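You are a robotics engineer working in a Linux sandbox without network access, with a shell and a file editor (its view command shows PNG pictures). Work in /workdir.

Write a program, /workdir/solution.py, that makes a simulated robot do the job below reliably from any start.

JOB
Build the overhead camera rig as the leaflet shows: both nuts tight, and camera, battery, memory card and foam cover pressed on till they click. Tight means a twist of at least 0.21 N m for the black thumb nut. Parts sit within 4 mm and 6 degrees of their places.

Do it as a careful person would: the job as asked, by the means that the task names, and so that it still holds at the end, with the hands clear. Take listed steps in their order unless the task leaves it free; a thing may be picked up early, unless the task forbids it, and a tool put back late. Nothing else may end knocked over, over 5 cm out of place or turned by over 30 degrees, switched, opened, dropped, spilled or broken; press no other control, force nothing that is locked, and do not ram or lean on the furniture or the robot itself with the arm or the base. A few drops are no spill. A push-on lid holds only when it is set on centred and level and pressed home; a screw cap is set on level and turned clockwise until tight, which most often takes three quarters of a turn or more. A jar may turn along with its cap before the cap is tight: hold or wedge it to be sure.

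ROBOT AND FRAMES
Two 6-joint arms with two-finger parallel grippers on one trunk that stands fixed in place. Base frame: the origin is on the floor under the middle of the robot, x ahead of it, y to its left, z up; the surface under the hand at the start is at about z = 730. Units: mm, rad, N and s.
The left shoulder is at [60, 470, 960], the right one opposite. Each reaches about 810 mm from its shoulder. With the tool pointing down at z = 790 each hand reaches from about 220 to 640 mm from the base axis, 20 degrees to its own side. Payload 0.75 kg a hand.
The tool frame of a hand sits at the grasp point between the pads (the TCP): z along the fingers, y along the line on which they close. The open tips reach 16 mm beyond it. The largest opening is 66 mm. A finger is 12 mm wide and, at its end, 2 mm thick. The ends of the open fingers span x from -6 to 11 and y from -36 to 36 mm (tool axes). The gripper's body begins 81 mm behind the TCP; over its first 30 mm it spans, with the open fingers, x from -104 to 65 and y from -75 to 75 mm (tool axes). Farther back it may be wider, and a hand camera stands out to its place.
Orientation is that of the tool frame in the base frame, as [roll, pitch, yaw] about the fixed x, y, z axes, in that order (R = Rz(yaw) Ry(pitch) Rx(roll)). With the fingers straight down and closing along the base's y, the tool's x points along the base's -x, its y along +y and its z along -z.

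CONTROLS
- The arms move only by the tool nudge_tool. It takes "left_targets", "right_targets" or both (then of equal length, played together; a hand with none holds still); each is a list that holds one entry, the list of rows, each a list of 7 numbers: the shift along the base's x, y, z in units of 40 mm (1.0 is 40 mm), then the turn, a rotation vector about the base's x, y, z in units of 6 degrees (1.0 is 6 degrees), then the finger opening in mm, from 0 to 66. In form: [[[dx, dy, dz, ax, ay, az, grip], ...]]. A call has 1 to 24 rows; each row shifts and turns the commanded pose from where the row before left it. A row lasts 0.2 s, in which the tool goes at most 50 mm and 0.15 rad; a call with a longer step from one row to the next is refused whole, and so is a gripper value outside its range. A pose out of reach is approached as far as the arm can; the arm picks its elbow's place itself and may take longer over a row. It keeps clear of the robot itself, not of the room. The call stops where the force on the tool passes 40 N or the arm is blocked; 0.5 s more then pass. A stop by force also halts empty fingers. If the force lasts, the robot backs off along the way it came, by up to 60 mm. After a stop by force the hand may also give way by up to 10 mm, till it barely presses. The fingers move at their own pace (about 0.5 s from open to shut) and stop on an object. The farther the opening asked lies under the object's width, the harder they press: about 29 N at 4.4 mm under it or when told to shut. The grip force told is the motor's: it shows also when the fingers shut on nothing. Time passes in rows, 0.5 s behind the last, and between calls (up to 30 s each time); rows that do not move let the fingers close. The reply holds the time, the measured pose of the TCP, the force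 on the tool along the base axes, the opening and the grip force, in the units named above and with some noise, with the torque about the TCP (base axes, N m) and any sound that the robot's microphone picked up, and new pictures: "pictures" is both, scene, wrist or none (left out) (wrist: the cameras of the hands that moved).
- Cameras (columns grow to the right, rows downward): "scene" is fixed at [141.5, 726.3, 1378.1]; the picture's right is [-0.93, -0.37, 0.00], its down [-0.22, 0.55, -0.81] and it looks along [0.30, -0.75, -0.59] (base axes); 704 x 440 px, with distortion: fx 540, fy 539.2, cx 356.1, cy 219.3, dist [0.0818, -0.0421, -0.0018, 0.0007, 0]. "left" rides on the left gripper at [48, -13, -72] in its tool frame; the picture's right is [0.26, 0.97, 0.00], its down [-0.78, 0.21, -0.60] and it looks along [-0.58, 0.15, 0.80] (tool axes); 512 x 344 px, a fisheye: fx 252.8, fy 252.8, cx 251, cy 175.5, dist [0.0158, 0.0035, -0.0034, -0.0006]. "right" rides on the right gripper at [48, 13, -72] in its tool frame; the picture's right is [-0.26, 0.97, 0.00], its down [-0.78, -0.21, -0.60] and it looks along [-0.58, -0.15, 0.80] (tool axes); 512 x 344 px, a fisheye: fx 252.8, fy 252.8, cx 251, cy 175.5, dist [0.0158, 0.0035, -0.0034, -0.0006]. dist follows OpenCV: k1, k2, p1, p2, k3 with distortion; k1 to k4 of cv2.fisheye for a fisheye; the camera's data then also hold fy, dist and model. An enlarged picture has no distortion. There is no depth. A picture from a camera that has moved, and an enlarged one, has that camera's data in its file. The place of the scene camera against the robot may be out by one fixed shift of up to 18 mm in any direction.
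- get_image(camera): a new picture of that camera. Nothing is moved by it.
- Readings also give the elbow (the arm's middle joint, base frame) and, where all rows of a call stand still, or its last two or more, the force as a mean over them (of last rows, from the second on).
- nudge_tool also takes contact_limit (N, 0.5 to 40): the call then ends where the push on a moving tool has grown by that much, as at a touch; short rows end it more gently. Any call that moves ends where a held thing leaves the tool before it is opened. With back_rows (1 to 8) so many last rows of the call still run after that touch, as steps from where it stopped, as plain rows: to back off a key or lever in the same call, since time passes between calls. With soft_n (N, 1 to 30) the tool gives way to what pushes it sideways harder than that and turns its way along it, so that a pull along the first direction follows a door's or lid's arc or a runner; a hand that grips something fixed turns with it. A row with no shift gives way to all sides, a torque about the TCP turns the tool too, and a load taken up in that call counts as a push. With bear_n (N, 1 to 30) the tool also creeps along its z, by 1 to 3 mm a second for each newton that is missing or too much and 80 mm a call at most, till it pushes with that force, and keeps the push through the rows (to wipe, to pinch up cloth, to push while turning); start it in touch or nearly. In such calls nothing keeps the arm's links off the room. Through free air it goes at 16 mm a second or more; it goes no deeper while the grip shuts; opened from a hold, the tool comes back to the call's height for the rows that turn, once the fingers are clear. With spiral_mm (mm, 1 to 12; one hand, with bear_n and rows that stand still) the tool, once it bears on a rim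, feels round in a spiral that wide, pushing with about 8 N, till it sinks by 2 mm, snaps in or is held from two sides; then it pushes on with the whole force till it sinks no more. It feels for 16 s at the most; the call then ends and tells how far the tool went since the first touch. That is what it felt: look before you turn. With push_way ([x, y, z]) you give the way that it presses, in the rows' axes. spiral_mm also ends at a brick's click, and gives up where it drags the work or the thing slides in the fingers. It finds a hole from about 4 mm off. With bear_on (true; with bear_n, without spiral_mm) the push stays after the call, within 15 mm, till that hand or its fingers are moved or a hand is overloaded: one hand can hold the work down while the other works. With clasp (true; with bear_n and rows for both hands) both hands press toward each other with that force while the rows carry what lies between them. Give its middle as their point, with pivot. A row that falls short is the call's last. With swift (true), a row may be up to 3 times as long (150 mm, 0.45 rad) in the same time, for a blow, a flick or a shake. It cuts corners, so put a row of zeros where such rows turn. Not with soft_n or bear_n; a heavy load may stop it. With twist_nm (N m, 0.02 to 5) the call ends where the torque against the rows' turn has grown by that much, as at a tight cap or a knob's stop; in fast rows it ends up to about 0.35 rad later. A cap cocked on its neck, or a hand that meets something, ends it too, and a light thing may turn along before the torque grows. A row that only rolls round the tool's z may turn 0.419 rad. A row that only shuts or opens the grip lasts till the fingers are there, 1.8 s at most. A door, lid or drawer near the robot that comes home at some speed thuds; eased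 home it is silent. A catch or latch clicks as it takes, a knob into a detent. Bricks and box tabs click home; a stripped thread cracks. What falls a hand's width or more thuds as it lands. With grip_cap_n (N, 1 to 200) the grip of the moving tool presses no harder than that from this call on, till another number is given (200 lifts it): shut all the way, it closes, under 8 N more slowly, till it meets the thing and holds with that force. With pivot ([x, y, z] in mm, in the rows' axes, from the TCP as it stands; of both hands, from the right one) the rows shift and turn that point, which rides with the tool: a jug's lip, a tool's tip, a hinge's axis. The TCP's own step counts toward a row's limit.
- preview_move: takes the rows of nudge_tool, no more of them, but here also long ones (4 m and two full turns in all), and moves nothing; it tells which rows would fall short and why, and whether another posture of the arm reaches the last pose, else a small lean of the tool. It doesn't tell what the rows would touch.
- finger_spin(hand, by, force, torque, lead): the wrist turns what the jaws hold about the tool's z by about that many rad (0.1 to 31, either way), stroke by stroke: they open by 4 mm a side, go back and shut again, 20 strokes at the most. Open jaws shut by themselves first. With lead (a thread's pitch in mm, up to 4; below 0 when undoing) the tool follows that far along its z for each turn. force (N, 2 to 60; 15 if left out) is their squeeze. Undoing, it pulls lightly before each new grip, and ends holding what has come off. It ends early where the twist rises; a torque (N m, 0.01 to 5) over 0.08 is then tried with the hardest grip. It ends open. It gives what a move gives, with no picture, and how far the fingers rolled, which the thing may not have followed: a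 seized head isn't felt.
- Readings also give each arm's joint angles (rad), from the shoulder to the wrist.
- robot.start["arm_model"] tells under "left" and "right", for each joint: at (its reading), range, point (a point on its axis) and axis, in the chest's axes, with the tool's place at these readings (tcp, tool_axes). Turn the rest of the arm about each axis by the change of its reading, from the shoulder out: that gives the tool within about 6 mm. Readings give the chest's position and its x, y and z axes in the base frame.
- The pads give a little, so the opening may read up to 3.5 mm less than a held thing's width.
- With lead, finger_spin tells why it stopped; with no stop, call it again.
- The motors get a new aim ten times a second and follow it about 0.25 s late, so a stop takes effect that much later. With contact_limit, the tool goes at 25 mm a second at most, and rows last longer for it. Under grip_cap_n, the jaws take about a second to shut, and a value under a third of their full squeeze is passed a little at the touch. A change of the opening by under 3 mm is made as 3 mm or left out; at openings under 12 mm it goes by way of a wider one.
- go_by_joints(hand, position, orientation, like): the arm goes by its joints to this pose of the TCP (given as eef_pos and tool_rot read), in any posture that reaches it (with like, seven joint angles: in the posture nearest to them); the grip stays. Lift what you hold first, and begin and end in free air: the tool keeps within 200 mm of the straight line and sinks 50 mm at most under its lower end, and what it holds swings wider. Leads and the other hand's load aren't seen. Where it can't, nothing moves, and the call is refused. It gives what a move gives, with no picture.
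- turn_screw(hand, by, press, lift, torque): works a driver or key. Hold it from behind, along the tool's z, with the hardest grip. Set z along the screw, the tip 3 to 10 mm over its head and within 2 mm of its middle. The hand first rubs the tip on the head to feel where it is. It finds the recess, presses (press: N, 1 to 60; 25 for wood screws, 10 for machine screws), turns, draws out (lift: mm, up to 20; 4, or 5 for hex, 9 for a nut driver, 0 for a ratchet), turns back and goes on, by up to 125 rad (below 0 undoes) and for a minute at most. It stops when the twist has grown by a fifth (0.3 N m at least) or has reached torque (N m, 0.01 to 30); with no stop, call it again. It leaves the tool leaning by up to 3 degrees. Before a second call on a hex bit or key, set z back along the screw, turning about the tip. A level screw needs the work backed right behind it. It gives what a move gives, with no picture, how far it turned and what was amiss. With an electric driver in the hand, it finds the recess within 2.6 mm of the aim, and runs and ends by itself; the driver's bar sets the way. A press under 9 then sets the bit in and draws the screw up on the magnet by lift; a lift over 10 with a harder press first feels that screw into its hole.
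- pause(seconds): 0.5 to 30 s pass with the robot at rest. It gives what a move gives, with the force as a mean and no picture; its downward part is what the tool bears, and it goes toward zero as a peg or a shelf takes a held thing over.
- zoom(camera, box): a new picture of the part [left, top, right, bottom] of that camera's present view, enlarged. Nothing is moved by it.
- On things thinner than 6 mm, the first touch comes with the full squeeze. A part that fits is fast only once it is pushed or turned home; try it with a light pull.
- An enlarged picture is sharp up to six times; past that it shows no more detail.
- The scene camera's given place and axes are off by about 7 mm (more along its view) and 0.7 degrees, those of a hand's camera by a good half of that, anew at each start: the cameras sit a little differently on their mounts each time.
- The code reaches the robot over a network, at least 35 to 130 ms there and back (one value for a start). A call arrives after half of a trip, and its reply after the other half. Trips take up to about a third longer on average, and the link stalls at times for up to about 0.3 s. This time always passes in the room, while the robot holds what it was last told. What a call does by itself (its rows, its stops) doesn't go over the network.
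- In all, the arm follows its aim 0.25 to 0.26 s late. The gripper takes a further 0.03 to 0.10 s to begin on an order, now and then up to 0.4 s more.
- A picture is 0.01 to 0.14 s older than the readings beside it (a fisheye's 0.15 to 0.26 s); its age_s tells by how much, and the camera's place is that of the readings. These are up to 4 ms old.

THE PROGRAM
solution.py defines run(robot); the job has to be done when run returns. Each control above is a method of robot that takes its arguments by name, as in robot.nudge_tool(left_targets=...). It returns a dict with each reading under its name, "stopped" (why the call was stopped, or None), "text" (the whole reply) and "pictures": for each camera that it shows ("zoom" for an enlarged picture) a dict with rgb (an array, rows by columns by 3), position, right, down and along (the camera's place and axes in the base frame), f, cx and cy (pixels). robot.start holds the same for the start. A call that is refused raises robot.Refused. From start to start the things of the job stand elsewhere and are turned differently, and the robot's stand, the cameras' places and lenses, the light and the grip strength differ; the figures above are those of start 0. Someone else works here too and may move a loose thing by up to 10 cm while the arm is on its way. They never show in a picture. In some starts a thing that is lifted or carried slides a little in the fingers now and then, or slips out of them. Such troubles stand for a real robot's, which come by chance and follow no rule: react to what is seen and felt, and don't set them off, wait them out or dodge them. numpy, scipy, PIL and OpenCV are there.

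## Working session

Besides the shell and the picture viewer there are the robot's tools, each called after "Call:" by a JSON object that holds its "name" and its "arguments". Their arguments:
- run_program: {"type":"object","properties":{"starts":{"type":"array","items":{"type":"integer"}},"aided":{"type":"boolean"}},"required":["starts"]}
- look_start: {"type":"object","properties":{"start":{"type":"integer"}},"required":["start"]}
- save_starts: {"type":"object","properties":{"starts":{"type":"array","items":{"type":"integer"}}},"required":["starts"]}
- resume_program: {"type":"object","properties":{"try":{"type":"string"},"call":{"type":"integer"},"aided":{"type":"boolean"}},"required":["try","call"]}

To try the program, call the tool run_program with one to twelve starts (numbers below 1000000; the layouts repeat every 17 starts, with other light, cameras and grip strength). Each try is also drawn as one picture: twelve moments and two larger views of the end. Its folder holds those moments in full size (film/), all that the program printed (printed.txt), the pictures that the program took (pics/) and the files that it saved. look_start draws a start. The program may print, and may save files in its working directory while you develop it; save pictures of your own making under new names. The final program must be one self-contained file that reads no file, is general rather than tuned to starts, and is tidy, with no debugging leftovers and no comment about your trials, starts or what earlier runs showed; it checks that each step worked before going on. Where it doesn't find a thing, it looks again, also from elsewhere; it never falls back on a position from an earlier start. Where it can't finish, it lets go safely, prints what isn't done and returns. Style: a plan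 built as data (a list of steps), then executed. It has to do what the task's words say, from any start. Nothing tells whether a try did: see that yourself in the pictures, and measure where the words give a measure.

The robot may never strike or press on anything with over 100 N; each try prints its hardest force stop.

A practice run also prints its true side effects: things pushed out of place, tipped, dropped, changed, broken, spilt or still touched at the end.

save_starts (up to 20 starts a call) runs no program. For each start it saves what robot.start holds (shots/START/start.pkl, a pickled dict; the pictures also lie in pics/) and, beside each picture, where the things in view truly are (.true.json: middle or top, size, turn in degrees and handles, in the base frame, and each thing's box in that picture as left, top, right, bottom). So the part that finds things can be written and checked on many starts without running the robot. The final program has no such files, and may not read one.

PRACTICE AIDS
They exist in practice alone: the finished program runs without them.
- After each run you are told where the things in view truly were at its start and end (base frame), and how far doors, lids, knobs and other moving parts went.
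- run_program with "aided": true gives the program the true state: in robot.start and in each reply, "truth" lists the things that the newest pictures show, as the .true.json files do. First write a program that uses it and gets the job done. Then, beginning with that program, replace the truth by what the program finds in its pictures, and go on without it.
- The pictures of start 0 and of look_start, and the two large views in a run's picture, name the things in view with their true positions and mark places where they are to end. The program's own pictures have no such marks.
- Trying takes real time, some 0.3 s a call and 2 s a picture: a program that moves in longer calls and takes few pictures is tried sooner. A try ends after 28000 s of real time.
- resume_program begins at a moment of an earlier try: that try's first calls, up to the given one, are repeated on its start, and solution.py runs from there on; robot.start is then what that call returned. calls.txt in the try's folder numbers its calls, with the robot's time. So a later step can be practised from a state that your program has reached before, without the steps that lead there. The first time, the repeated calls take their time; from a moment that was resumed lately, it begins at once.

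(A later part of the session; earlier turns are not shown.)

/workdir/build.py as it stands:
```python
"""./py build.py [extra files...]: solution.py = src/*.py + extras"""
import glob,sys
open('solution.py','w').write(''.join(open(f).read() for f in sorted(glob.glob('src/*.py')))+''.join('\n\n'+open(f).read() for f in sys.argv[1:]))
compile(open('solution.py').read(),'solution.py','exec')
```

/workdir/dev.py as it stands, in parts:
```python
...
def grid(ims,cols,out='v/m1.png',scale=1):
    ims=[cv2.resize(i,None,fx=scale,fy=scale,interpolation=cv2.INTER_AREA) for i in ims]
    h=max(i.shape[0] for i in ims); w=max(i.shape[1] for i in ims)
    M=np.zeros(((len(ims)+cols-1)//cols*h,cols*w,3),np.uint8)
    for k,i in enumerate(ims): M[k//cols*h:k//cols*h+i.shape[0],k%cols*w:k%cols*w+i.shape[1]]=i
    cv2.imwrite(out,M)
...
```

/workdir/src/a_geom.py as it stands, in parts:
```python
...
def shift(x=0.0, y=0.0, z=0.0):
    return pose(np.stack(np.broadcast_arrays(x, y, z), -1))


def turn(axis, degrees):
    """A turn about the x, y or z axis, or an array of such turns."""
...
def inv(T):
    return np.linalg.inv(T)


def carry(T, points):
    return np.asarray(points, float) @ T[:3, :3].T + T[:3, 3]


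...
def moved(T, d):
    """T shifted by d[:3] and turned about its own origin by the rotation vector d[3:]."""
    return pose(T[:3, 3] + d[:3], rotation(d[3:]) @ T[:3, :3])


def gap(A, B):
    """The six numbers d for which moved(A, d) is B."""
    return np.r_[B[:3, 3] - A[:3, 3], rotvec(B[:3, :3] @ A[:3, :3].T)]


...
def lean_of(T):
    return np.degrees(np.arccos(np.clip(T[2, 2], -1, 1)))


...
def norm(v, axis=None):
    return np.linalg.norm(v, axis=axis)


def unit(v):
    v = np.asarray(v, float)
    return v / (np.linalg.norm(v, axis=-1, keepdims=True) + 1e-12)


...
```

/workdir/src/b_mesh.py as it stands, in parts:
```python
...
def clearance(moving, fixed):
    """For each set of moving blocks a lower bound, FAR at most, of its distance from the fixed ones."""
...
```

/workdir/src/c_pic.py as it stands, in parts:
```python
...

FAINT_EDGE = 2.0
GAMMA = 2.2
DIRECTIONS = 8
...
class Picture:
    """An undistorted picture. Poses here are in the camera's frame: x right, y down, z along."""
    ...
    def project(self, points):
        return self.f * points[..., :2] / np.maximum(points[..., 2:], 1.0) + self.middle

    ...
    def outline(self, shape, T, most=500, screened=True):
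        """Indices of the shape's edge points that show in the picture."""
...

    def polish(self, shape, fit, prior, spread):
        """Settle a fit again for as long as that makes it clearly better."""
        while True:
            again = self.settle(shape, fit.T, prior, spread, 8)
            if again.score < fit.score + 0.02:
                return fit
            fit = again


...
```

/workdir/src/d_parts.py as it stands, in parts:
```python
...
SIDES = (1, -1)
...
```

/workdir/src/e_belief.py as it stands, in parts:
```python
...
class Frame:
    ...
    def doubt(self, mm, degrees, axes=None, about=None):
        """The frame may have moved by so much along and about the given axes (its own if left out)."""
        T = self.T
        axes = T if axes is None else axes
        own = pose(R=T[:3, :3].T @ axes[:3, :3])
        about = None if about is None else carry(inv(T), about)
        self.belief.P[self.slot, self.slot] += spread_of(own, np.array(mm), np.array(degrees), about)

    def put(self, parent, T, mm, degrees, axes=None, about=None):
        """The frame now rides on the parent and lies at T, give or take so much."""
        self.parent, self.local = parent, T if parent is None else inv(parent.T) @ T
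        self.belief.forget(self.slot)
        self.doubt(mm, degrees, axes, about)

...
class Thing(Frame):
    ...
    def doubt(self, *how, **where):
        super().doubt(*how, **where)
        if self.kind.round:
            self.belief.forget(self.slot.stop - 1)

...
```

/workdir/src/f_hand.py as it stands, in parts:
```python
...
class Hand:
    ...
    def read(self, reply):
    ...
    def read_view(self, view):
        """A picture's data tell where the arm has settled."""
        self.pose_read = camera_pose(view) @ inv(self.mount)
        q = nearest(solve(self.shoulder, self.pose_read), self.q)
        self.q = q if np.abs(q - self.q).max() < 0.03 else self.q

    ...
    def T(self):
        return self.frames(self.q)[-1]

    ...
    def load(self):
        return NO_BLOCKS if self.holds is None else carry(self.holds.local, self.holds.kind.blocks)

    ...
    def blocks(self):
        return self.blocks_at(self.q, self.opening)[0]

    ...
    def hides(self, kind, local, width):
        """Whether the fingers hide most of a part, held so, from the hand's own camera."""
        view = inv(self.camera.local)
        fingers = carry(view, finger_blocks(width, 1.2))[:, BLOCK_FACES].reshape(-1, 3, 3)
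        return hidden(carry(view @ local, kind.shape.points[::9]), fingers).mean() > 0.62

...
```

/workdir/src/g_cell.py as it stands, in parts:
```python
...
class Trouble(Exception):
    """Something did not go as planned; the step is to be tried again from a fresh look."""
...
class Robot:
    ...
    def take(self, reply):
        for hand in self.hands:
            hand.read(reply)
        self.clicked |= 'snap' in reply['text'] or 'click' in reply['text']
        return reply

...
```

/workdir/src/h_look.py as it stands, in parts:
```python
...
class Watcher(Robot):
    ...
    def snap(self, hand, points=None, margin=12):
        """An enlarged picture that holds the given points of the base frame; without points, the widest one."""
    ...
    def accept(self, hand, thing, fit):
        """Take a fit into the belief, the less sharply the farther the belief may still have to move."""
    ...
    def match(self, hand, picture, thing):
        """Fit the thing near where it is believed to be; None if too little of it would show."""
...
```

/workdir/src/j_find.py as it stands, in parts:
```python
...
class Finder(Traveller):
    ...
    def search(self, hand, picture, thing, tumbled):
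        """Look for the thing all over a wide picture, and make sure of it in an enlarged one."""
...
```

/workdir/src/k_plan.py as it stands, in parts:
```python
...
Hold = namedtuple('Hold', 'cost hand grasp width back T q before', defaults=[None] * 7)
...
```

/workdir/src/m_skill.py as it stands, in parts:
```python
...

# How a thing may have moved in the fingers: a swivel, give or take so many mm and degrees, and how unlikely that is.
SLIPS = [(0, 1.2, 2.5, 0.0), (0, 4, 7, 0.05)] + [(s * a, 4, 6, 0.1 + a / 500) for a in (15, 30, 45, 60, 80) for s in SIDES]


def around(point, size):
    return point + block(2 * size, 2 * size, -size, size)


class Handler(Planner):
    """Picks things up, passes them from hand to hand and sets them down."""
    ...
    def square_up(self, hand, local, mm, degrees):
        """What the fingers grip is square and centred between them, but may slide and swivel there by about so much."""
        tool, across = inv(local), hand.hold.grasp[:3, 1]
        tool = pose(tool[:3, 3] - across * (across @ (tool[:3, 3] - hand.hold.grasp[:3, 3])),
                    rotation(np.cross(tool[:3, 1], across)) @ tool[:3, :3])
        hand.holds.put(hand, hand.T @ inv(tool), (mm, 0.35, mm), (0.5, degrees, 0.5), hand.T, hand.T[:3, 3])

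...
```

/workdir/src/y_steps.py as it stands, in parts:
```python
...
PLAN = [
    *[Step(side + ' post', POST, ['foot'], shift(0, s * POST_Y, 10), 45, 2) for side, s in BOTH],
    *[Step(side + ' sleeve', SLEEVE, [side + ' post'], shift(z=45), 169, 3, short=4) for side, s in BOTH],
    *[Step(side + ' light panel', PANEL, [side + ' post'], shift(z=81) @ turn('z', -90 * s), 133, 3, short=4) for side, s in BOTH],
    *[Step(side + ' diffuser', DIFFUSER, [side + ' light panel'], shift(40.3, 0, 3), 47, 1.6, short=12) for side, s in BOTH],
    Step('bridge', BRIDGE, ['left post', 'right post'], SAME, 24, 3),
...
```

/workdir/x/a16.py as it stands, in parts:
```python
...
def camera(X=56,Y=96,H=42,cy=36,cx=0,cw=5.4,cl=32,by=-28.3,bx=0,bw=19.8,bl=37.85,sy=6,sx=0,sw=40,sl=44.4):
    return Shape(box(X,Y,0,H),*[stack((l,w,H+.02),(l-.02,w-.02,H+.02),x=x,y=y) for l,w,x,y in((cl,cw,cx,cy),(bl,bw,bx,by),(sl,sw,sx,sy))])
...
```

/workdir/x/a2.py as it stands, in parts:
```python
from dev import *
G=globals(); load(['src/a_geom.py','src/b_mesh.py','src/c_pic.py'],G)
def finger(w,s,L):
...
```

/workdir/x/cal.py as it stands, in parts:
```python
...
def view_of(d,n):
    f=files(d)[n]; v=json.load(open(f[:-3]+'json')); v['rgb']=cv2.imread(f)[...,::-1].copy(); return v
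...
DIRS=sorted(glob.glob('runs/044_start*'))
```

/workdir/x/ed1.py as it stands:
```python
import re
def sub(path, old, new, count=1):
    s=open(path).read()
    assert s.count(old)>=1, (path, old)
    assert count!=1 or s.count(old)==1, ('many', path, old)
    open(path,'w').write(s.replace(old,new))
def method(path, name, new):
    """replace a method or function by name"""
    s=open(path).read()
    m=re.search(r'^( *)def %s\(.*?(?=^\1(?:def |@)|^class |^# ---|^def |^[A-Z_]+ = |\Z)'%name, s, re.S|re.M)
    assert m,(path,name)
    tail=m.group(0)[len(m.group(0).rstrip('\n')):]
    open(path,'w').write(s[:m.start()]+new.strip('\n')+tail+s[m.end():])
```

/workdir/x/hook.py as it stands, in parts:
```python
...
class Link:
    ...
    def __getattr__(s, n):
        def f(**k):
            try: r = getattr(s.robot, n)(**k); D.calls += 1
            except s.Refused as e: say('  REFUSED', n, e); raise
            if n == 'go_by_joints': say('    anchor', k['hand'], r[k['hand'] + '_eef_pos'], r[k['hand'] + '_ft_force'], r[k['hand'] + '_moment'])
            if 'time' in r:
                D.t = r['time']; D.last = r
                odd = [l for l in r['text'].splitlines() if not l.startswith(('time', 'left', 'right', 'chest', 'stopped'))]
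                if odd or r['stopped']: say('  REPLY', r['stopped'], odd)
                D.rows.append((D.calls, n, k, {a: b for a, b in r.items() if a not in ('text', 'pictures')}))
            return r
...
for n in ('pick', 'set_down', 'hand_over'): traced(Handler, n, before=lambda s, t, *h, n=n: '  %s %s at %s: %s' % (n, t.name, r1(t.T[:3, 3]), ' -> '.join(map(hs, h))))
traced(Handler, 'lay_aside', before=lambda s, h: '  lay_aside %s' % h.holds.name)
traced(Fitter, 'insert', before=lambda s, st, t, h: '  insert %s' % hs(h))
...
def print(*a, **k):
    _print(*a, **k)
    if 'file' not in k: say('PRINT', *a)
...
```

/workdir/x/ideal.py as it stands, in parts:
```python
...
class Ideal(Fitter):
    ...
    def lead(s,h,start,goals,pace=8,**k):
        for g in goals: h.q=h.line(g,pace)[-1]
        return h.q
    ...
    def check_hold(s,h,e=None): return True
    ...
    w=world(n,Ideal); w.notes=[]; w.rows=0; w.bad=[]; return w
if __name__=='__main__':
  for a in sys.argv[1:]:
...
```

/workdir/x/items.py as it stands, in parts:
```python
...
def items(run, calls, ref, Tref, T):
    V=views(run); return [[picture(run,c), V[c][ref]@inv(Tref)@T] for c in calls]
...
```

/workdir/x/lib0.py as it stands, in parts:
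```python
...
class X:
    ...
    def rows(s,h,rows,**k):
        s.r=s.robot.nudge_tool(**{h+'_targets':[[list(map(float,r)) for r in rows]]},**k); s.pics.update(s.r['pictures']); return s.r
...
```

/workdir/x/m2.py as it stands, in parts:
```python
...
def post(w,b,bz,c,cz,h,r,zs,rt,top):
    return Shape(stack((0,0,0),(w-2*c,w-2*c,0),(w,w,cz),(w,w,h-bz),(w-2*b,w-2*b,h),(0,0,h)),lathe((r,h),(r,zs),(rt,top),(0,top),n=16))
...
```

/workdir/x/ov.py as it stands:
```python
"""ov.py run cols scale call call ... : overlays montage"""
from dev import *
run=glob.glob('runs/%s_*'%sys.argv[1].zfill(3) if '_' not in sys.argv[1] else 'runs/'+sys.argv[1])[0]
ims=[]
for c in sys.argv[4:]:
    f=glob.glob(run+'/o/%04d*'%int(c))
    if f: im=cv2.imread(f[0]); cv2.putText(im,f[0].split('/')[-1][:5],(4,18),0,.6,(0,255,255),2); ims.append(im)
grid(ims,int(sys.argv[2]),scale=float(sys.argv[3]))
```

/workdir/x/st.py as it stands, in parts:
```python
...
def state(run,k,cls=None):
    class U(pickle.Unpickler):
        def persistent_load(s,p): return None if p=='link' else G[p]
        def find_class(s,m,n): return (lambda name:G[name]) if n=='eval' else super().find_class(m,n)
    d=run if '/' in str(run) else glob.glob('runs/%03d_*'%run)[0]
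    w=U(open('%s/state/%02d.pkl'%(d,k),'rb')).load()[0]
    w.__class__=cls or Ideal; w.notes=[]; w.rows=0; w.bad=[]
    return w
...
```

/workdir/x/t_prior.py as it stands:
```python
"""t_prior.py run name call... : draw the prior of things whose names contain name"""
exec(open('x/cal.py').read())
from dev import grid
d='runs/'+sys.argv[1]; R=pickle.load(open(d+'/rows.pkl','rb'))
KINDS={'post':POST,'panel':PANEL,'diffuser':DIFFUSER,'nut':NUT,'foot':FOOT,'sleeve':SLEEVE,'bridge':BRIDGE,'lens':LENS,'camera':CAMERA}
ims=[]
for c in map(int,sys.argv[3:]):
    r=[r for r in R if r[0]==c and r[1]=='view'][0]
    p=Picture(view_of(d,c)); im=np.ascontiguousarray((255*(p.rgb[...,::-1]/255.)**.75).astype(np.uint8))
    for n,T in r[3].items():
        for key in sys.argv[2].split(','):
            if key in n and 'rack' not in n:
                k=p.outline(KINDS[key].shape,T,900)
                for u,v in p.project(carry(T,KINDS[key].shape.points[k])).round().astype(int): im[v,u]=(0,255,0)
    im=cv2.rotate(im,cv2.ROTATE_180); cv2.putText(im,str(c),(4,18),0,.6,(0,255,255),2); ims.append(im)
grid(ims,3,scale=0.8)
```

```bash
cd /workdir && ./py - <<'EOF'
import re,glob,numpy as np
for d in sorted(glob.glob('runs/044_start*')):
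    out=[];on=False
    for l in open(d+'/log.txt'):
        if 'STEP' in l:
            if on and out: print(d[-3:],name,len(out),' | '.join(out[-11::1])[-420:])
            on='nut' in l; out=[]; name=l.split()[4]
        if on:
            m=re.search(r'lead(\d+) z \S+ err \[(.*?)\] F \[(.*?)\] M \[(.*?)\]',l)
            if m and int(m[1])>3:
                e=np.array(m[2].split(),float);F=np.array(m[3].split(),float);M=np.array(m[4].split(),float)
                if abs(M[2])>0.12 or np.hypot(*e[:2])>2.8: out.append('n%s e%.0f y%.1f F%.0f M%.2f'%(m[1],np.hypot(*e[:2]),e[5],np.hypot(*F[:2]),M[2]))
                else: out.append('.')
            if 'REPLY' in l: out.append('STOP '+l.split(':')[1][:28])
            if 'anchor' in l: out.append('A'+l.split('[')[-1].strip())
    if on and out: print(d[-3:],name,len(out),' | '.join(out[-11::1])[-420:])
EOF
```

```text
100 left 98 . | . | . | n10 e1 y0.7 F7 M0.19 | . | n10 e2 y1.4 F6 M0.46 | . | n16 e3 y1.2 F6 M0.38 | . | n16 e1 y1.1 F5 M0.39 | .
100 right 190 . | . | . | . | . | n7 e1 y2.0 F4 M0.37 | . | n10 e1 y3.1 F6 M0.50 | . | n10 e1 y2.7 F5 M0.47 | .
102 left 138 . | n12 e13 y0.0 F6 M0.21 | . | n7 e4 y-0.4 F6 M0.25 | . | n13 e6 y-0.1 F4 M0.35 | . | n22 e5 y-0.1 F4 M0.38 | . | n22 e6 y-0.0 F3 M0.36 | .
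102 right 62 . | n13 e4 y0.1 F3 M0.06 | . | n13 e3 y0.5 F3 M0.23 | . | n13 e7 y1.4 F12 M0.42 | . | n23 e8 y1.9 F14 M0.42 | . | n23 e9 y2.0 F14 M0.48 | .
105 left 78 . | . | . | n11 e3 y0.2 F5 M0.05 | . | n11 e2 y0.8 F5 M0.38 | . | n19 e4 y1.4 F17 M0.45 | . | n19 e3 y1.6 F13 M0.44 | .
105 right 45 . | . | . | n19 e1 y3.7 F4 M0.49 | . | STOP  the torque grew by the amou | A-0.11, 0.18, 0.04] | . | STOP  the held thing left the too | A0.03, 0.28, 0.09] | .
108 left 81 . | n13 e13 y-0.1 F6 M0.35 | . | n22 e3 y1.1 F5 M0.27 | . | n13 e13 y-0.2 F6 M0.29 | . | n22 e3 y1.4 F5 M0.32 | . | n22 e2 y1.4 F4 M0.31 | .
108 right 45 n38 e8 y5.9 F11 M0.77 | . | n38 e10 y2.0 F15 M0.13 | . | STOP  the held thing left the too | A0.05, 0.04, 0.09] | n8 e2 y-0.1 F7 M0.25 | n11 e4 y-1.2 F4 M-0.04 | . | STOP  the held thing left the too | A-0.09, 0.0, -0.06]
109 left 56 . | n16 e11 y-0.1 F4 M0.17 | . | n16 e10 y-0.4 F5 M0.20 | . | n16 e11 y-0.1 F5 M0.29 | . | n29 e10 y-0.2 F5 M0.32 | . | n29 e10 y-0.0 F5 M0.30 | .
109 right 43 . | n21 e1 y1.5 F3 M0.22 | . | n21 e4 y2.3 F10 M0.30 | . | STOP  the torque grew by the amou | A-0.25, 0.21, 0.13] | . | STOP  the torque grew by the amou | A-0.1, 0.23, 0.0] | .
110 left 80 . | . | . | n11 e1 y1.1 F7 M0.17 | . | n11 e7 y1.5 F4 M0.33 | . | n19 e12 y1.5 F4 M0.43 | . | n19 e12 y1.2 F5 M0.38 | .
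110 right 59 n14 e5 y-0.7 F1 M0.00 | . | n14 e5 y-0.5 F4 M0.06 | . | STOP  the torque grew by the amou | A0.36, 0.28, 0.29] | n14 e5 y-0.0 F6 M-0.01 | n25 e9 y2.7 F15 M0.58 | n14 e3 y0.2 F6 M-0.02 | n25 e9 y3.4 F15 M0.57 | .
```

```bash
cd /workdir && cat > x/t_tq.py <<'EOF'
exec(open('x/cal.py').read())
import re
for d in DIRS:
    R=None
    for k in (11,12):
        if not glob.glob('%s/state/%02d.pkl'%(d,k+1)) and not (k==12 and '108' in d): continue
        R=R or pickle.load(open(d+'/rows.pkl','rb'))
        st={int(l.split()[3]):int(l.split()[1][1:]) for l in open(d+'/log.txt') if 'STEP' in l}
        w=state(d,k); post=w.built[('left post','right post')[k-11]]; c=carry(post.T,(0,0,208))
        out=[]
        for r in R:
            if r[1]=='nudge_tool' and st[k]<r[0]<=st.get(k+1,690) and 'twist_nm' in r[2]:
                h=w.left if 'left_targets' in r[2] else w.right; h.q=None; h.read(r[3])
                M=h.moment+np.cross(h.T[:3,3]-c,h.force)/1000
                out.append((h.moment[2],M[2],bool(r[3]['stopped']),h.squeeze,h.opening))
        a=np.array(out)
        print(d[-3:],k,h.side,'tilt %.0f'%(180-lean_of(h.T)),'free max %.2f %.2f sd %.2f %.2f |'%(*a[:-7,:2].max(0),*a[:-7,:2].std(0)),' '.join('%.2f/%.2f%s'%(m,n,'S'*int(s)) for m,n,s,*_ in out[-8:]),'grip',a[-4:,3])
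EOF
./py x/t_tq.py
```

```text
100 11 left tilt 44 free max 0.12 0.16 sd 0.03 0.03 | 0.12/0.16 0.06/0.10 0.07/0.11 0.08/0.11 0.19/0.24 0.46/0.50 0.38/0.41 0.39/0.42 grip [24.2 27.1 26.6 27. ]
100 12 right tilt 16 free max 0.12 0.13 sd 0.02 0.02 | 0.01/0.02 0.03/0.04 0.04/0.05 0.06/0.07 0.09/0.10 0.37/0.37 0.50/0.51 0.47/0.47 grip [28.2 29.4 27.6 27.4]
102 11 left tilt 76 free max 0.48 0.48 sd 0.12 0.11 | 0.23/0.22 0.21/0.20 0.23/0.22 0.21/0.20 0.25/0.24 0.35/0.35 0.38/0.38 0.36/0.36 grip [18.5 18.1 18.4 18.5]
102 12 right tilt 45 free max 0.08 0.09 sd 0.02 0.02 | 0.07/0.06 0.07/0.07 0.05/0.06 0.06/0.05 0.23/0.22 0.42/0.39 0.42/0.37 0.48/0.43 grip [31.2 27.1 21.2 19.7]
105 11 left tilt 46 free max 0.09 0.10 sd 0.02 0.02 | 0.04/0.05 0.04/0.05 0.05/0.05 0.06/0.06 0.05/0.05 0.38/0.39 0.45/0.43 0.44/0.43 grip [27.9 22.9 22.8 25.6]
105 12 right tilt 10 free max 0.08 0.07 sd 0.02 0.02 | 0.06/0.05 0.04/0.03 0.02/0.01 0.05/0.04 0.49/0.49 0.02/0.02S 0.19/-0.00 0.07/-0.04S grip [26.4 28.  24.5 22.1]
108 11 left tilt 44 free max 0.20 0.23 sd 0.05 0.06 | 0.19/0.21 0.24/0.27 0.24/0.26 0.35/0.34 0.27/0.32 0.29/0.28 0.32/0.37 0.31/0.34 grip [32.  29.3 32.2 32.9]
108 12 right tilt 1 free max 0.08 0.08 sd 0.03 0.03 | 0.01/0.01 0.00/-0.00 0.46/0.46 0.51/0.49 0.77/0.70 0.50/0.50 0.13/0.02 0.12/0.06S grip [27.3 30.5  9.8  0.8]
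109 11 left tilt 83 free max 0.18 0.19 sd 0.03 0.03 | 0.18/0.19 0.17/0.18 0.20/0.20 0.29/0.30 0.26/0.28 0.32/0.33 0.21/0.23 0.30/0.31 grip [20.2 18.3 20.4 18.8]
109 12 right tilt 7 free max 0.06 0.06 sd 0.02 0.02 | 0.05/0.05 0.06/0.06 0.07/0.07 0.22/0.21 0.30/0.26 -0.22/-0.21S 0.13/0.12 -0.17/-0.17S grip [31.2 33.2 32.5 31.7]
110 11 left tilt 37 free max 0.11 0.15 sd 0.02 0.02 | 0.10/0.14 0.09/0.14 0.09/0.13 0.08/0.12 0.17/0.23 0.33/0.34 0.43/0.43 0.38/0.38 grip [27.5 30.2 30.4 30.4]
110 12 right tilt 31 free max 0.06 0.07 sd 0.02 0.02 | 0.06/0.07 0.00/0.00 0.06/0.07 0.13/0.10S 0.38/0.35 0.58/0.55 0.37/0.32 0.57/0.52 grip [32.3 31.  30.2 28.1]
```

```bash
cd /workdir && for s in 100 102 105 108 109 110; do echo -n "$s: "; grep -B0 "shut \|  pick\|hand_over" runs/044_start$s/log.txt | awk '/pick/{h=substr($0,index($0,"]:")+3,1)} /hand_over/{h=substr($0,index($0,"->")+3,1)} /shut /{printf "%s%s:%d ",h,$6+0,$8}'; echo; done; awk '/STEP 9/{p=1} p' runs/044_start111/log.txt | cut -c1-170 | sed -n 22,62p
```

```text
100: 36:24 36:28 l20:28 l20:29 r20:28 l30:28 l30:28 r30:28 r30:28 l30:28 l30:28 l30:22 r30:28 l4:29 l4:28 r4:29 r13:18 r29:29 l29:28 r29:28 r55:24 r56:29 r4:29 r18:21 r18:20 r33:12 
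102: l20:32 l20:32 r20:31 l30:31 l30:31 r30:31 l30:31 l30:31 r30:31 l4:31 l4:31 r4:32 r13:20 r29:31 l29:27 l29:31 r29:31 r55:27 r56:31 r4:31 r18:23 r18:21 r33:11 
105: l20:22 l20:27 r20:21 l30:27 l30:27 r30:27 r30:27 l30:27 l58:27 r30:28 l4:27 l4:27 r4:27 r13:17 l29:27 r29:27 r55:24 r56:28 r4:28 r18:20 r18:18 r33:11 
108: 36:26 36:26 l20:33 l20:33 r20:32 l30:32 l30:32 r30:32 r30:32 l30:32 l30:27 r30:32 l4:33 l4:33 r4:32 r13:21 r29:32 l29:31 r29:32 r0:0 r29:32 r0:0 r29:32 r0:0 
109: l20:33 l20:33 r20:32 l30:32 r30:32 r30:32 l30:32 l30:32 r30:32 l4:32 l4:33 r4:33 r13:21 r29:33 l29:33 r29:32 r55:27 r56:33 r4:33 r18:23 r18:22 r33:11 
110: 36:33 36:32 l20:32 l20:32 r20:33 l30:33 r30:32 r30:32 l30:32 l30:32 l58:31 l30:32 r30:33 l4:32 l4:32 r4:32 r13:21 r29:32 l29:32 r29:32 r55:27 r56:32 r56:26 r4:33 r18:24 r18:22 r33:9 
 652.9 #505     glide r err [ 0.3  1.1  0.4  0.2 -0.   0.1] F [-2.7 -2.5 -0.1]
 654.4 #506     shut 2.9 (w 4) force 33.2
 657.2 #508     glide l err [ 1.7  2.5  0.7  0.3 -0.1  0. ] F [ 1.9 -0.8 -1.1]
 657.2 #509     hold r open 2.9 0.85 0.85 moved [-0.2 -0.3 -0.1] [-0.3 -1.6  1. ]
 657.2 #509   insert right tilt 67 at [ -0.3 -14.3  59.1] w4 cost 0.4
 661.2 #510     drive r 14 err [ 2.   0.3 -3.3]
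 663.4 #511     drive l 7 err [ 0.7 -1.1  3.9]
 663.4 #512     hold r open 2.9 0.88 0.88 moved [0.1 0.2 0.1] [ 0.1  0.7 -0.5]
 663.4 #513     look r diffuser 0.90 (0.0,0.0); right light panel 0.62 (0.9,1.3); right post 0.89 (0.1,0.1)
 663.4 #514     look l diffuser 0.90 (0.9,0.4); right light panel 0.47 (0.2,0.1)
 663.4 #514    watch h 10.1 error [0.23 1.71]
 664.7 #515     glide r err [ 0.3  1.5  0.5  0.3  0.1 -0.1] F [-1.3 -2.2 -1. ]
 664.7 #516     look r diffuser 0.90 (0.1,0.0); right light panel 0.61 (1.4,0.5); right post 0.89 (0.6,0.1)
 664.7 #517     look l diffuser 0.89 (0.8,0.2); right light panel 0.47 (0.3,0.1)
 664.7 #517    watch h 7.8 error [1.55 0.78]
 665.7 #518     glide r err [ 1.4  0.6  1.1  0.3 -0.2 -0.1] F [-0.1  0.4  1.2]
 665.7 #519     look r diffuser 0.90 (0.1,0.0); right light panel 0.61 (0.9,0.1); right post 0.91 (0.4,0.0)
 665.7 #520     look l diffuser 0.90 (0.5,0.1); right light panel 0.45 (0.3,0.0)
 665.7 #520    watch h 5.4 error [2.21 0.26]
 666.9 #521     glide r err [ 1.4 -0.1  1.1  0.3  0.  -0.1] F [3.1 2.5 0. ]
 667.6 #522     glide r err [ 0.2  0.5 -1.1 -0.1 -0.  -0. ] F [ 0.1 -0.3  0.4]
 667.6 #522    slide from 49.0 error [0.52 0.08]
 667.6 #522    lowest 4.0
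 668.4 #523     lead1 z 940.4 err [ 0.6  1.5  3.1  0.2 -0.4  0.1] F [-0.6 -0.3  3.7] M [0.05 0.1  0.01]
 669.1 #524     lead1 z 936.9 err [ 0.7  2.1  6.4  0.1 -0.6  0.3] F [-1.  -0.9  6.8] M [0.06 0.19 0.05]
 671.3 #525     lead8 z 943.4 err [ 0.   1.5 -0.3  0.2 -0.2  0.1] F [-0.3 -2.6  5.1] M [-0.03 -0.08  0.03]
 673.5 #526     lead8 z 943.4 err [-1.5  1.2 -0.2 -0.  -0.   0.1] F [-2.2 -3.4  5.4] M [0.04 0.07 0.05]
 675.6 #527     lead8 z 943.4 err [-0.4  1.9 -0.3  0.3  0.1  0.4] F [-0.9 -1.4  4.8] M [ 0.02 -0.03  0.1 ]
 675.6 #527    slid False to 48.3 error [2.36 0.51]
 676.4 #528     glide r err [-0.2  1.3 -3.6 -0.   0.2  0.2] F [0.7 0.6 0.7]
 676.4 #529     hold r open 2.9 0.90 0.90 moved [ 0.1 -0.2 -0. ] [ 0.  -0.2 -0.2]
 676.4 #530     look r diffuser 0.91 (0.0,0.0); right light panel 0.62 (2.0,0.5); right post 0.88 (0.9,0.4)
 676.4 #531     look l diffuser 0.90 (0.9,0.1); !right light panel 0.44 (0.7,0.3)
 676.4 #531    watch h 7.4 error [1.53 0.48]
 677.6 #532     glide r err [ 0.4 -0.3  0.4  0.1 -0.3 -0.1] F [2.1 3.1 0.2]
 677.6 #533     look r diffuser 0.91 (0.1,0.0); right light panel 0.63 (0.7,0.2); right post 0.86 (0.1,0.0)
 677.6 #534     look l diffuser 0.90 (0.2,0.1); !right light panel 0.44 (0.5,0.3)
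 677.6 #534    watch h 7.1 error [0.43 0.25]
 678.6 #535     glide r err [ 0.6  0.3  0.1  0.3  0.2 -0.1] F [ 0.6 -0.3  0.7]
 678.6 #536     look r diffuser 0.91 (0.0,0.0); right light panel 0.64 (1.0,0.1); right post 0.85 (0.5,0.1)
 678.6 #537     look l diffuser 0.91 (0.2,0.1); right light panel 0.45 (0.2,0.1)
```

```bash
cd /workdir && ./py x/ov.py 044_start111 2 1.2 519 520 536 537
```

```text
(no output)
```

View /workdir/v/m1.png

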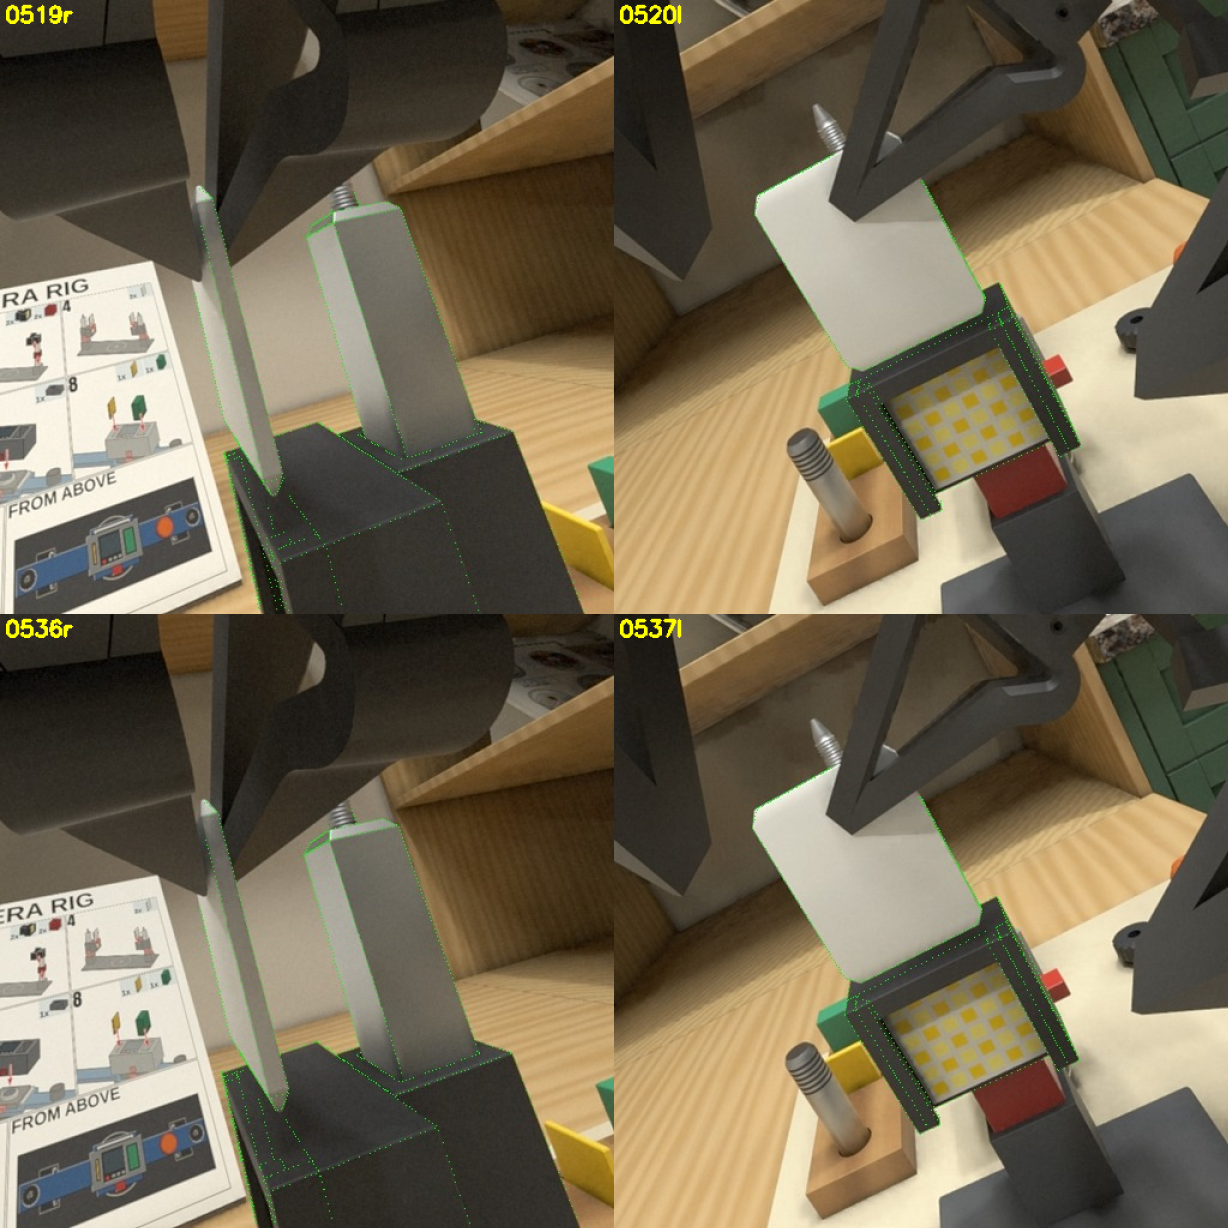

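```bash
cd /workdir
cat > x/t_hold.py <<'EOF'
"""bench of check_hold on logged pictures: t_hold.py mode [kinds]"""
exec(open('x/cal.py').read())
import re,collections,time,copy
def cases(dirs):
    for d in dirs:
        R=pickle.load(open(d+'/rows.pkl','rb')); V={r[0]:r for r in R if r[1]=='view'}; N=[r for r in R if r[1] in('nudge_tool','go_by_joints')]
        k=0; spoilt=False; w=None
        for l in open(d+'/log.txt'):
            if 'STEP' in l: k=int(l.split()[3]); spoilt=False; w=None
            if 'lay_aside' in l: spoilt=True
            m=re.search(r'#(\d+) +hold (.) open (\S+) (.*)moved \[(.*?)\] \[(.*?)\]',l)
            if not m or spoilt or not m[4].strip(): continue
            c=int(m[1]); side='left' if m[2]=='l' else 'right'
            if V[c][2]!=side: continue
            w=w or state(d,k,Fitter); last=[r for r in N if r[0]<c][-1]; w.take(dict(last[3],text=''))
            hand=getattr(w,side); view=view_of(d,c); hand.read_view(view)
            for t in w.things: 
                key=t.name+str(w.things.index(t))
                if key in V[c][3] and t.kind is PLAN[k-2].kind and not t.built: t.put(None,hand.camera.T@V[c][3][key],1,1)
            t=min((t for t in w.things if t.kind is PLAN[k-2].kind and not t.built),key=lambda t:clearance(t.blocks[None],around(hand.T[:3,3],1)[None])[0])
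            local=inv(hand.T)@t.T; width=min(np.unique(t.kind.widths),key=lambda x:abs(x-hand.opening))
            for h in w.hands: h.holds=None
            hand.hold=Hold(0,hand,inv(local),width,36); hand.holds=t
            if norm(np.array(m[5].split(),float))>8: spoilt=True
            pic=Picture(view); w.snap=lambda *a,pic=pic:pic
            yield d[-3:],c,w,hand,t,local
def trial(w,hand,t,local):
    keep=w.belief.P.copy(),[(f,f.local) for f in w.belief.frames if f not in w.hands],[h.errors for h in w.hands]
    w.square_up(hand,local,1.2,2.5)
    try: r=w.check_hold(hand)
    except Trouble as e: r=None
    out=t.local
    w.belief.P=keep[0]
    for f,T in keep[1]: f.local=T
    for h,e in zip(w.hands,keep[2]): h.errors=e
    return r,out
def off(a,b,t):
    return norm(carry(a,t.kind.shape.corners)-carry(b,t.kind.shape.corners),1).max()
if __name__=='__main__':
    mode=sys.argv[1]; names=sys.argv[2].split(',') if len(sys.argv)>2 and sys.argv[2]!='all' else None; every=int(sys.argv[3]) if len(sys.argv)>3 else 1
    S=collections.defaultdict(collections.Counter); rng=np.random.default_rng(0); t0=time.process_time(); n=0
    for i,(s,c,w,hand,t,local) in enumerate(cases(DIRS)):
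        if names and not any(x in t.name for x in names) or i%every or s=='103': continue
        r,true=trial(w,hand,t,local); n+=1
        if mode=='still':
            res='ok' if r else 'none' if r is None else 'moved'
            if not r: print(s,c,t.name,res,'%.1f'%off(local,true,t))
        else:
            if not r: continue
            down=unit(-hand.T[2,:3]*(1,0,1)); n+=1
            if mode=='slide': a=rng.uniform(5,min(30,0.4*t.kind.size.max())); wrong=shift(*-a*down)@true
            else: a=rng.uniform(10,50)*rng.choice([-1,1]); wrong=turn('y',a)@true
            r,out=trial(w,hand,t,wrong); e=off(out,true,t)
            res='none' if r is None else 'ok' if e<3.5 else 'missed' if r else 'wrong'
            if res!='ok' and names: print(s,c,t.name,res,'%.0f'%a,'%.1f'%e)
        S[t.name][res]+=1
    for k,v in S.items(): print(k,dict(v))
    print('cpu per check %.2f'%((time.process_time()-t0)/n))
EOF
./py build.py; head -20 x/ideal.py; time ./py x/t_hold.py still
```

```text
"""ideal.py S ... : the whole plan on a perfect robot (planning and routing only)"""
exec(open('x/t7.py').read().split("if __name__")[0])
class Ideal(Fitter):
    def play(s,*a,**k): pass
    def drive(s,paths,hold=1):
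        for h,qs in paths.items(): h.q=qs[-1]; h.opening=h.opening if h.holds else h.grip; s.rows+=len(qs)
    def glide(s,goals,pace=15,free=True):
        for h,g in goals.items(): h.q=h.line(g,pace)[-1]
    def lead(s,h,start,goals,pace=8,**k):
        for g in goals: h.q=h.line(g,pace)[-1]
        return h.q
    def set_grip(s,h,o,rows=2): h.grip=h.opening=o
    def shut(s,h,t): h.grip=h.hold.width-8; h.opening=h.hold.width
    def inspect(s,*a,**k): pass
    def look(s,h,things,*a,**k): return [True]*len(things)
    def check_hold(s,h,e=None): return True
    def check_seat(s,st,t,p,l): t.name=st.name; t.built=True; s.built[st.name]=t; t.put(t.parent,t.T,.5,.5)
    def press_home(s,seat): return True
    def screw_tight(s,seat): s.note('swing%d/%d'%s.swing(seat.hand.hold._replace(T=seat.pose()),seat.hand.q,[seat.thing])); return True
    def slide_in(s,seat): s.lead(seat.hand,0,[seat.tool(seat.step.short)]); return True
104 346 light panel none 0.0
104 349 light panel none 0.0
104 352 light panel none 0.0
post {'ok': 49}
sleeve {'ok': 52}
light panel {'ok': 53, 'none': 3}
diffuser {'ok': 61}
bridge {'ok': 14}
nut {'ok': 40}
lens {'ok': 15}
camera {'ok': 12}
memory card {'ok': 10}
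battery {'ok': 11}
microphone {'ok': 10}
foam cover {'ok': 10}
cpu per check 0.12
real	0m40.932s
user	0m39.621s
sys	0m0.567s
```

```bash
cd /workdir && (./py x/t_hold.py slide all 2 > v/s1.txt & ./py x/t_hold.py swivel all 2 > v/s2.txt; wait; cat v/s1.txt v/s2.txt)
```

```text
post {'missed': 19, 'ok': 4, 'wrong': 1}
sleeve {'ok': 19, 'missed': 7}
light panel {'none': 5, 'wrong': 11, 'missed': 7, 'ok': 4}
diffuser {'missed': 15, 'ok': 11, 'wrong': 4}
bridge {'none': 1, 'ok': 2, 'wrong': 2, 'missed': 2}
nut {'ok': 20}
lens {'ok': 2, 'wrong': 3, 'none': 1, 'missed': 1}
camera {'wrong': 2, 'none': 2, 'missed': 2}
memory card {'missed': 2, 'ok': 2, 'wrong': 1}
battery {'ok': 4, 'wrong': 2}
microphone {'missed': 5}
foam cover {'missed': 3, 'wrong': 2}
cpu per check 0.23
post {'wrong': 2, 'ok': 22}
sleeve {'wrong': 8, 'ok': 16, 'missed': 2}
light panel {'ok': 26, 'missed': 1}
diffuser {'ok': 23, 'missed': 2, 'wrong': 5}
bridge {'wrong': 2, 'ok': 5}
nut {'ok': 17, 'wrong': 1, 'missed': 2}
lens {'ok': 4, 'wrong': 3}
camera {'ok': 6}
memory card {'ok': 2, 'missed': 1, 'wrong': 2}
battery {'wrong': 2, 'ok': 4}
microphone {'ok': 4, 'wrong': 1}
foam cover {'missed': 2, 'wrong': 3}
cpu per check 0.23
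```

```bash
cd /workdir && cat > x/ed2.py <<'EOF'
exec(open('x/ed1.py').read())
sub('src/c_pic.py','''    def polish(self''','''    def evidence(self, fit):
        """The length in pixels of the fitted outline that lies on edges, less a share of the length that does not."""
        pixels = self.project(fit.points)
        lengths = np.minimum(np.sort(norm(pixels[:, None] - pixels, 2), 1)[:, 1], 12)
        return lengths @ (fit.matches - CHANCE_MATCH)

    def polish(self''')
sub('src/c_pic.py','''FAINT_EDGE = 2.0
''','''FAINT_EDGE, CHANCE_MATCH = 2.0, 0.2
''')
sub('src/m_skill.py','''# How a thing may have moved in the fingers: a swivel, give or take so many mm and degrees, and how unlikely that is.
SLIPS = [(0, 1.2, 2.5, 0.0), (0, 4, 7, 0.05)] + [(s * a, 4, 6, 0.1 + a / 500) for a in (15, 30, 45, 60, 80) for s in SIDES]
''','''# How a thing may have moved in the fingers: a slide downward in mm and a swivel in degrees.
SLIPS = [(mm, 0) for mm in (0, 7, 14, 21, 28)] + [(0, s * degrees) for degrees in (15, 30, 45, 60) for s in SIDES]
''')
method('src/m_skill.py','check_hold','''
    def fit_in_fingers(self, hand, eye, picture, local, mm, degrees):
        """Fit the held thing near a place in the fingers: the evidence for it, the fit, and that place with its doubt."""
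        self.square_up(hand, local, mm, degrees)
        fit = self.match(eye, picture, hand.holds)
        return picture.evidence(fit) if fit and fit.score > 0.35 else 0.0, fit, (local, mm, degrees)

    def check_hold(self, hand, eye=None):
        """Make sure that the thing is still in the fingers, and find how it sits there; True if it has barely moved.
        Where the fingers hide it from their own camera, the eye of the other hand looks, if it is at hand."""
        thing, before = hand.holds, hand.holds.local
        if not hand.gripping:
            raise Trouble('the %s has slipped out' % thing.name)
        eye = eye if hand.hides(thing.kind, before, hand.hold.width) else hand
        if eye is None:
            self.square_up(hand, before, 1.5, 3)
            return True
        picture, down = self.snap(eye, thing.blocks.reshape(-1, 3), 20), unit(-hand.T[2, :3] * (1, 0, 1))
        best, centre = self.fit_in_fingers(hand, eye, picture, before, 1.2, 2.5), before
        while True:
            slipped = max((self.fit_in_fingers(hand, eye, picture, shift(*mm * down) @ turn('y', degrees) @ centre, 3.5, 6)
                           for mm, degrees in SLIPS if mm < 0.6 * thing.kind.size.max()), key=lambda entry: entry[0])
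            if slipped[0] <= 1.1 * best[0] + 20:
                break
            best, centre = slipped, inv(hand.T) @ eye.camera.T @ slipped[1].T
        if best[0] <= 0:
            self.square_up(hand, before, 3, 5)
            raise Trouble('the %s does not show in the fingers' % thing.name)
        self.square_up(hand, *best[2])
        self.accept(eye, thing, best[1])
        return norm(gap(inv(before), inv(thing.local)) * (1, 1, 1, 40, 40, 40)) < 5
''')
EOF
./py x/ed2.py && ./py build.py && cat > x/b3.sh <<'EOF'
./py build.py
(./py x/t_hold.py slide ${1:-all} ${2:-2} > v/s1.txt; ./py x/t_hold.py swivel ${1:-all} ${2:-2} > v/s2.txt) & ./py x/t_hold.py still ${1:-all} > v/s0.txt; wait; cat v/s0.txt v/s1.txt v/s2.txt
EOF
time bash x/b3.sh all 3
```

```text
100 1133 foam cover moved 16.1
100 1136 foam cover moved 19.8
104 346 light panel moved 6.9
105 844 foam cover moved 34.4
108 122 post moved 14.4
109 874 foam cover moved 21.5
post {'ok': 48, 'moved': 1}
sleeve {'ok': 52}
light panel {'ok': 55, 'moved': 1}
diffuser {'ok': 61}
bridge {'ok': 14}
nut {'ok': 40}
lens {'ok': 15}
camera {'ok': 12}
memory card {'ok': 10}
battery {'ok': 11}
microphone {'ok': 10}
foam cover {'moved': 4, 'ok': 6}
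cpu per check 0.91
post {'missed': 6, 'ok': 10}
sleeve {'ok': 17}
light panel {'ok': 18, 'wrong': 1}
diffuser {'missed': 3, 'ok': 17}
nut {'ok': 13, 'missed': 1}
lens {'ok': 3}
camera {'ok': 5, 'wrong': 1}
battery {'ok': 3}
microphone {'ok': 5}
bridge {'ok': 5}
memory card {'ok': 2}
foam cover {'wrong': 1}
cpu per check 1.17
post {'ok': 14, 'missed': 1, 'wrong': 1}
sleeve {'ok': 16, 'missed': 1}
light panel {'ok': 18, 'wrong': 1}
diffuser {'ok': 18, 'missed': 2}
nut {'ok': 14}
lens {'ok': 3}
camera {'ok': 5, 'wrong': 1}
battery {'ok': 3}
microphone {'ok': 5}
bridge {'ok': 5}
memory card {'ok': 2}
foam cover {'wrong': 1}
cpu per check 1.26
real	9m9.376s
user	14m8.983s
sys	0m5.714s
```

```bash
cd /workdir && cat > x/t_hold2.py <<'EOF'
"""t_hold2.py start:call[:slide] ... draw the prior and the result of check_hold"""
__name__='lib'; exec(open('x/t_hold.py').read())
from dev import grid
want={}
for a in sys.argv[1:]:
    p=a.split(':'); want[p[0],int(p[1])]=float(p[2]) if len(p)>2 else 0
ims=[]; f0=Handler.fit_in_fingers
def f(s,*a):
    r=f0(s,*a); ev.append('%.0f/%.2f'%(r[0],r[1].score if r[1] else 0)); return r
Handler.fit_in_fingers=f
for s,c,w,hand,t,local in cases([d for d in DIRS if any(d.endswith(k[0]) for k in want)]):
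    if (s,c) not in want: continue
    ev=[]; local=shift(*-want[s,c]*unit(-hand.T[2,:3]*(1,0,1)))@local
    r,out=trial(w,hand,t,local); p=w.snap(); print(s,c,t.name,r,' '.join(ev[:14]))
    im=np.ascontiguousarray((255*(p.rgb[...,::-1]/255.)**.75).astype(np.uint8))
    for L,col in ((local,(255,0,255)),(out,(0,255,0))):
        T=inv(hand.camera.local)@L; k=p.outline(t.kind.shape,T,900)
        for u,v in p.project(carry(T,t.kind.shape.points[k])).round().astype(int): im[v:v+2,u:u+2]=col
    im=cv2.rotate(im,cv2.ROTATE_180); cv2.putText(im,s+':'+str(c),(4,18),0,.6,(0,255,255),2); ims.append(im)
grid(ims,3,scale=0.8)
EOF
./py x/t_hold2.py 100:1133 109:874 108:122 103:75 103:87 104:346
```

```text
100 1133 foam cover False 128/0.56 137/0.57 132/0.61 140/0.66 196/0.55 145/0.47 132/0.53 133/0.42 105/0.48 163/0.45 70/0.39 143/0.42 158/0.54 166/0.69
103 75 post True 448/0.81 443/0.81 477/0.78 500/0.79 446/0.78 462/0.79 298/0.53 334/0.71 266/0.45 155/0.49 242/0.48 6/0.47 256/0.54 339/0.45
104 346 light panel False 0/0.00 0/0.00 0/0.00 439/0.61 357/0.46 311/0.45 0/0.00 339/0.45 258/0.48 0/0.34 0/0.34 0/0.32 0/0.32 0/0.31
108 122 post False 557/0.88 627/0.91 614/0.90 752/0.80 550/0.79 530/0.77 283/0.59 617/0.91 340/0.60 0/0.35 0/0.00 216/0.37 0/0.15 216/0.44
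109 874 foam cover False 188/0.50 195/0.62 163/0.55 158/0.54 189/0.56 208/0.57 191/0.56 178/0.48 141/0.50 198/0.47 142/0.48 232/0.65 238/0.65 0/0.00
```

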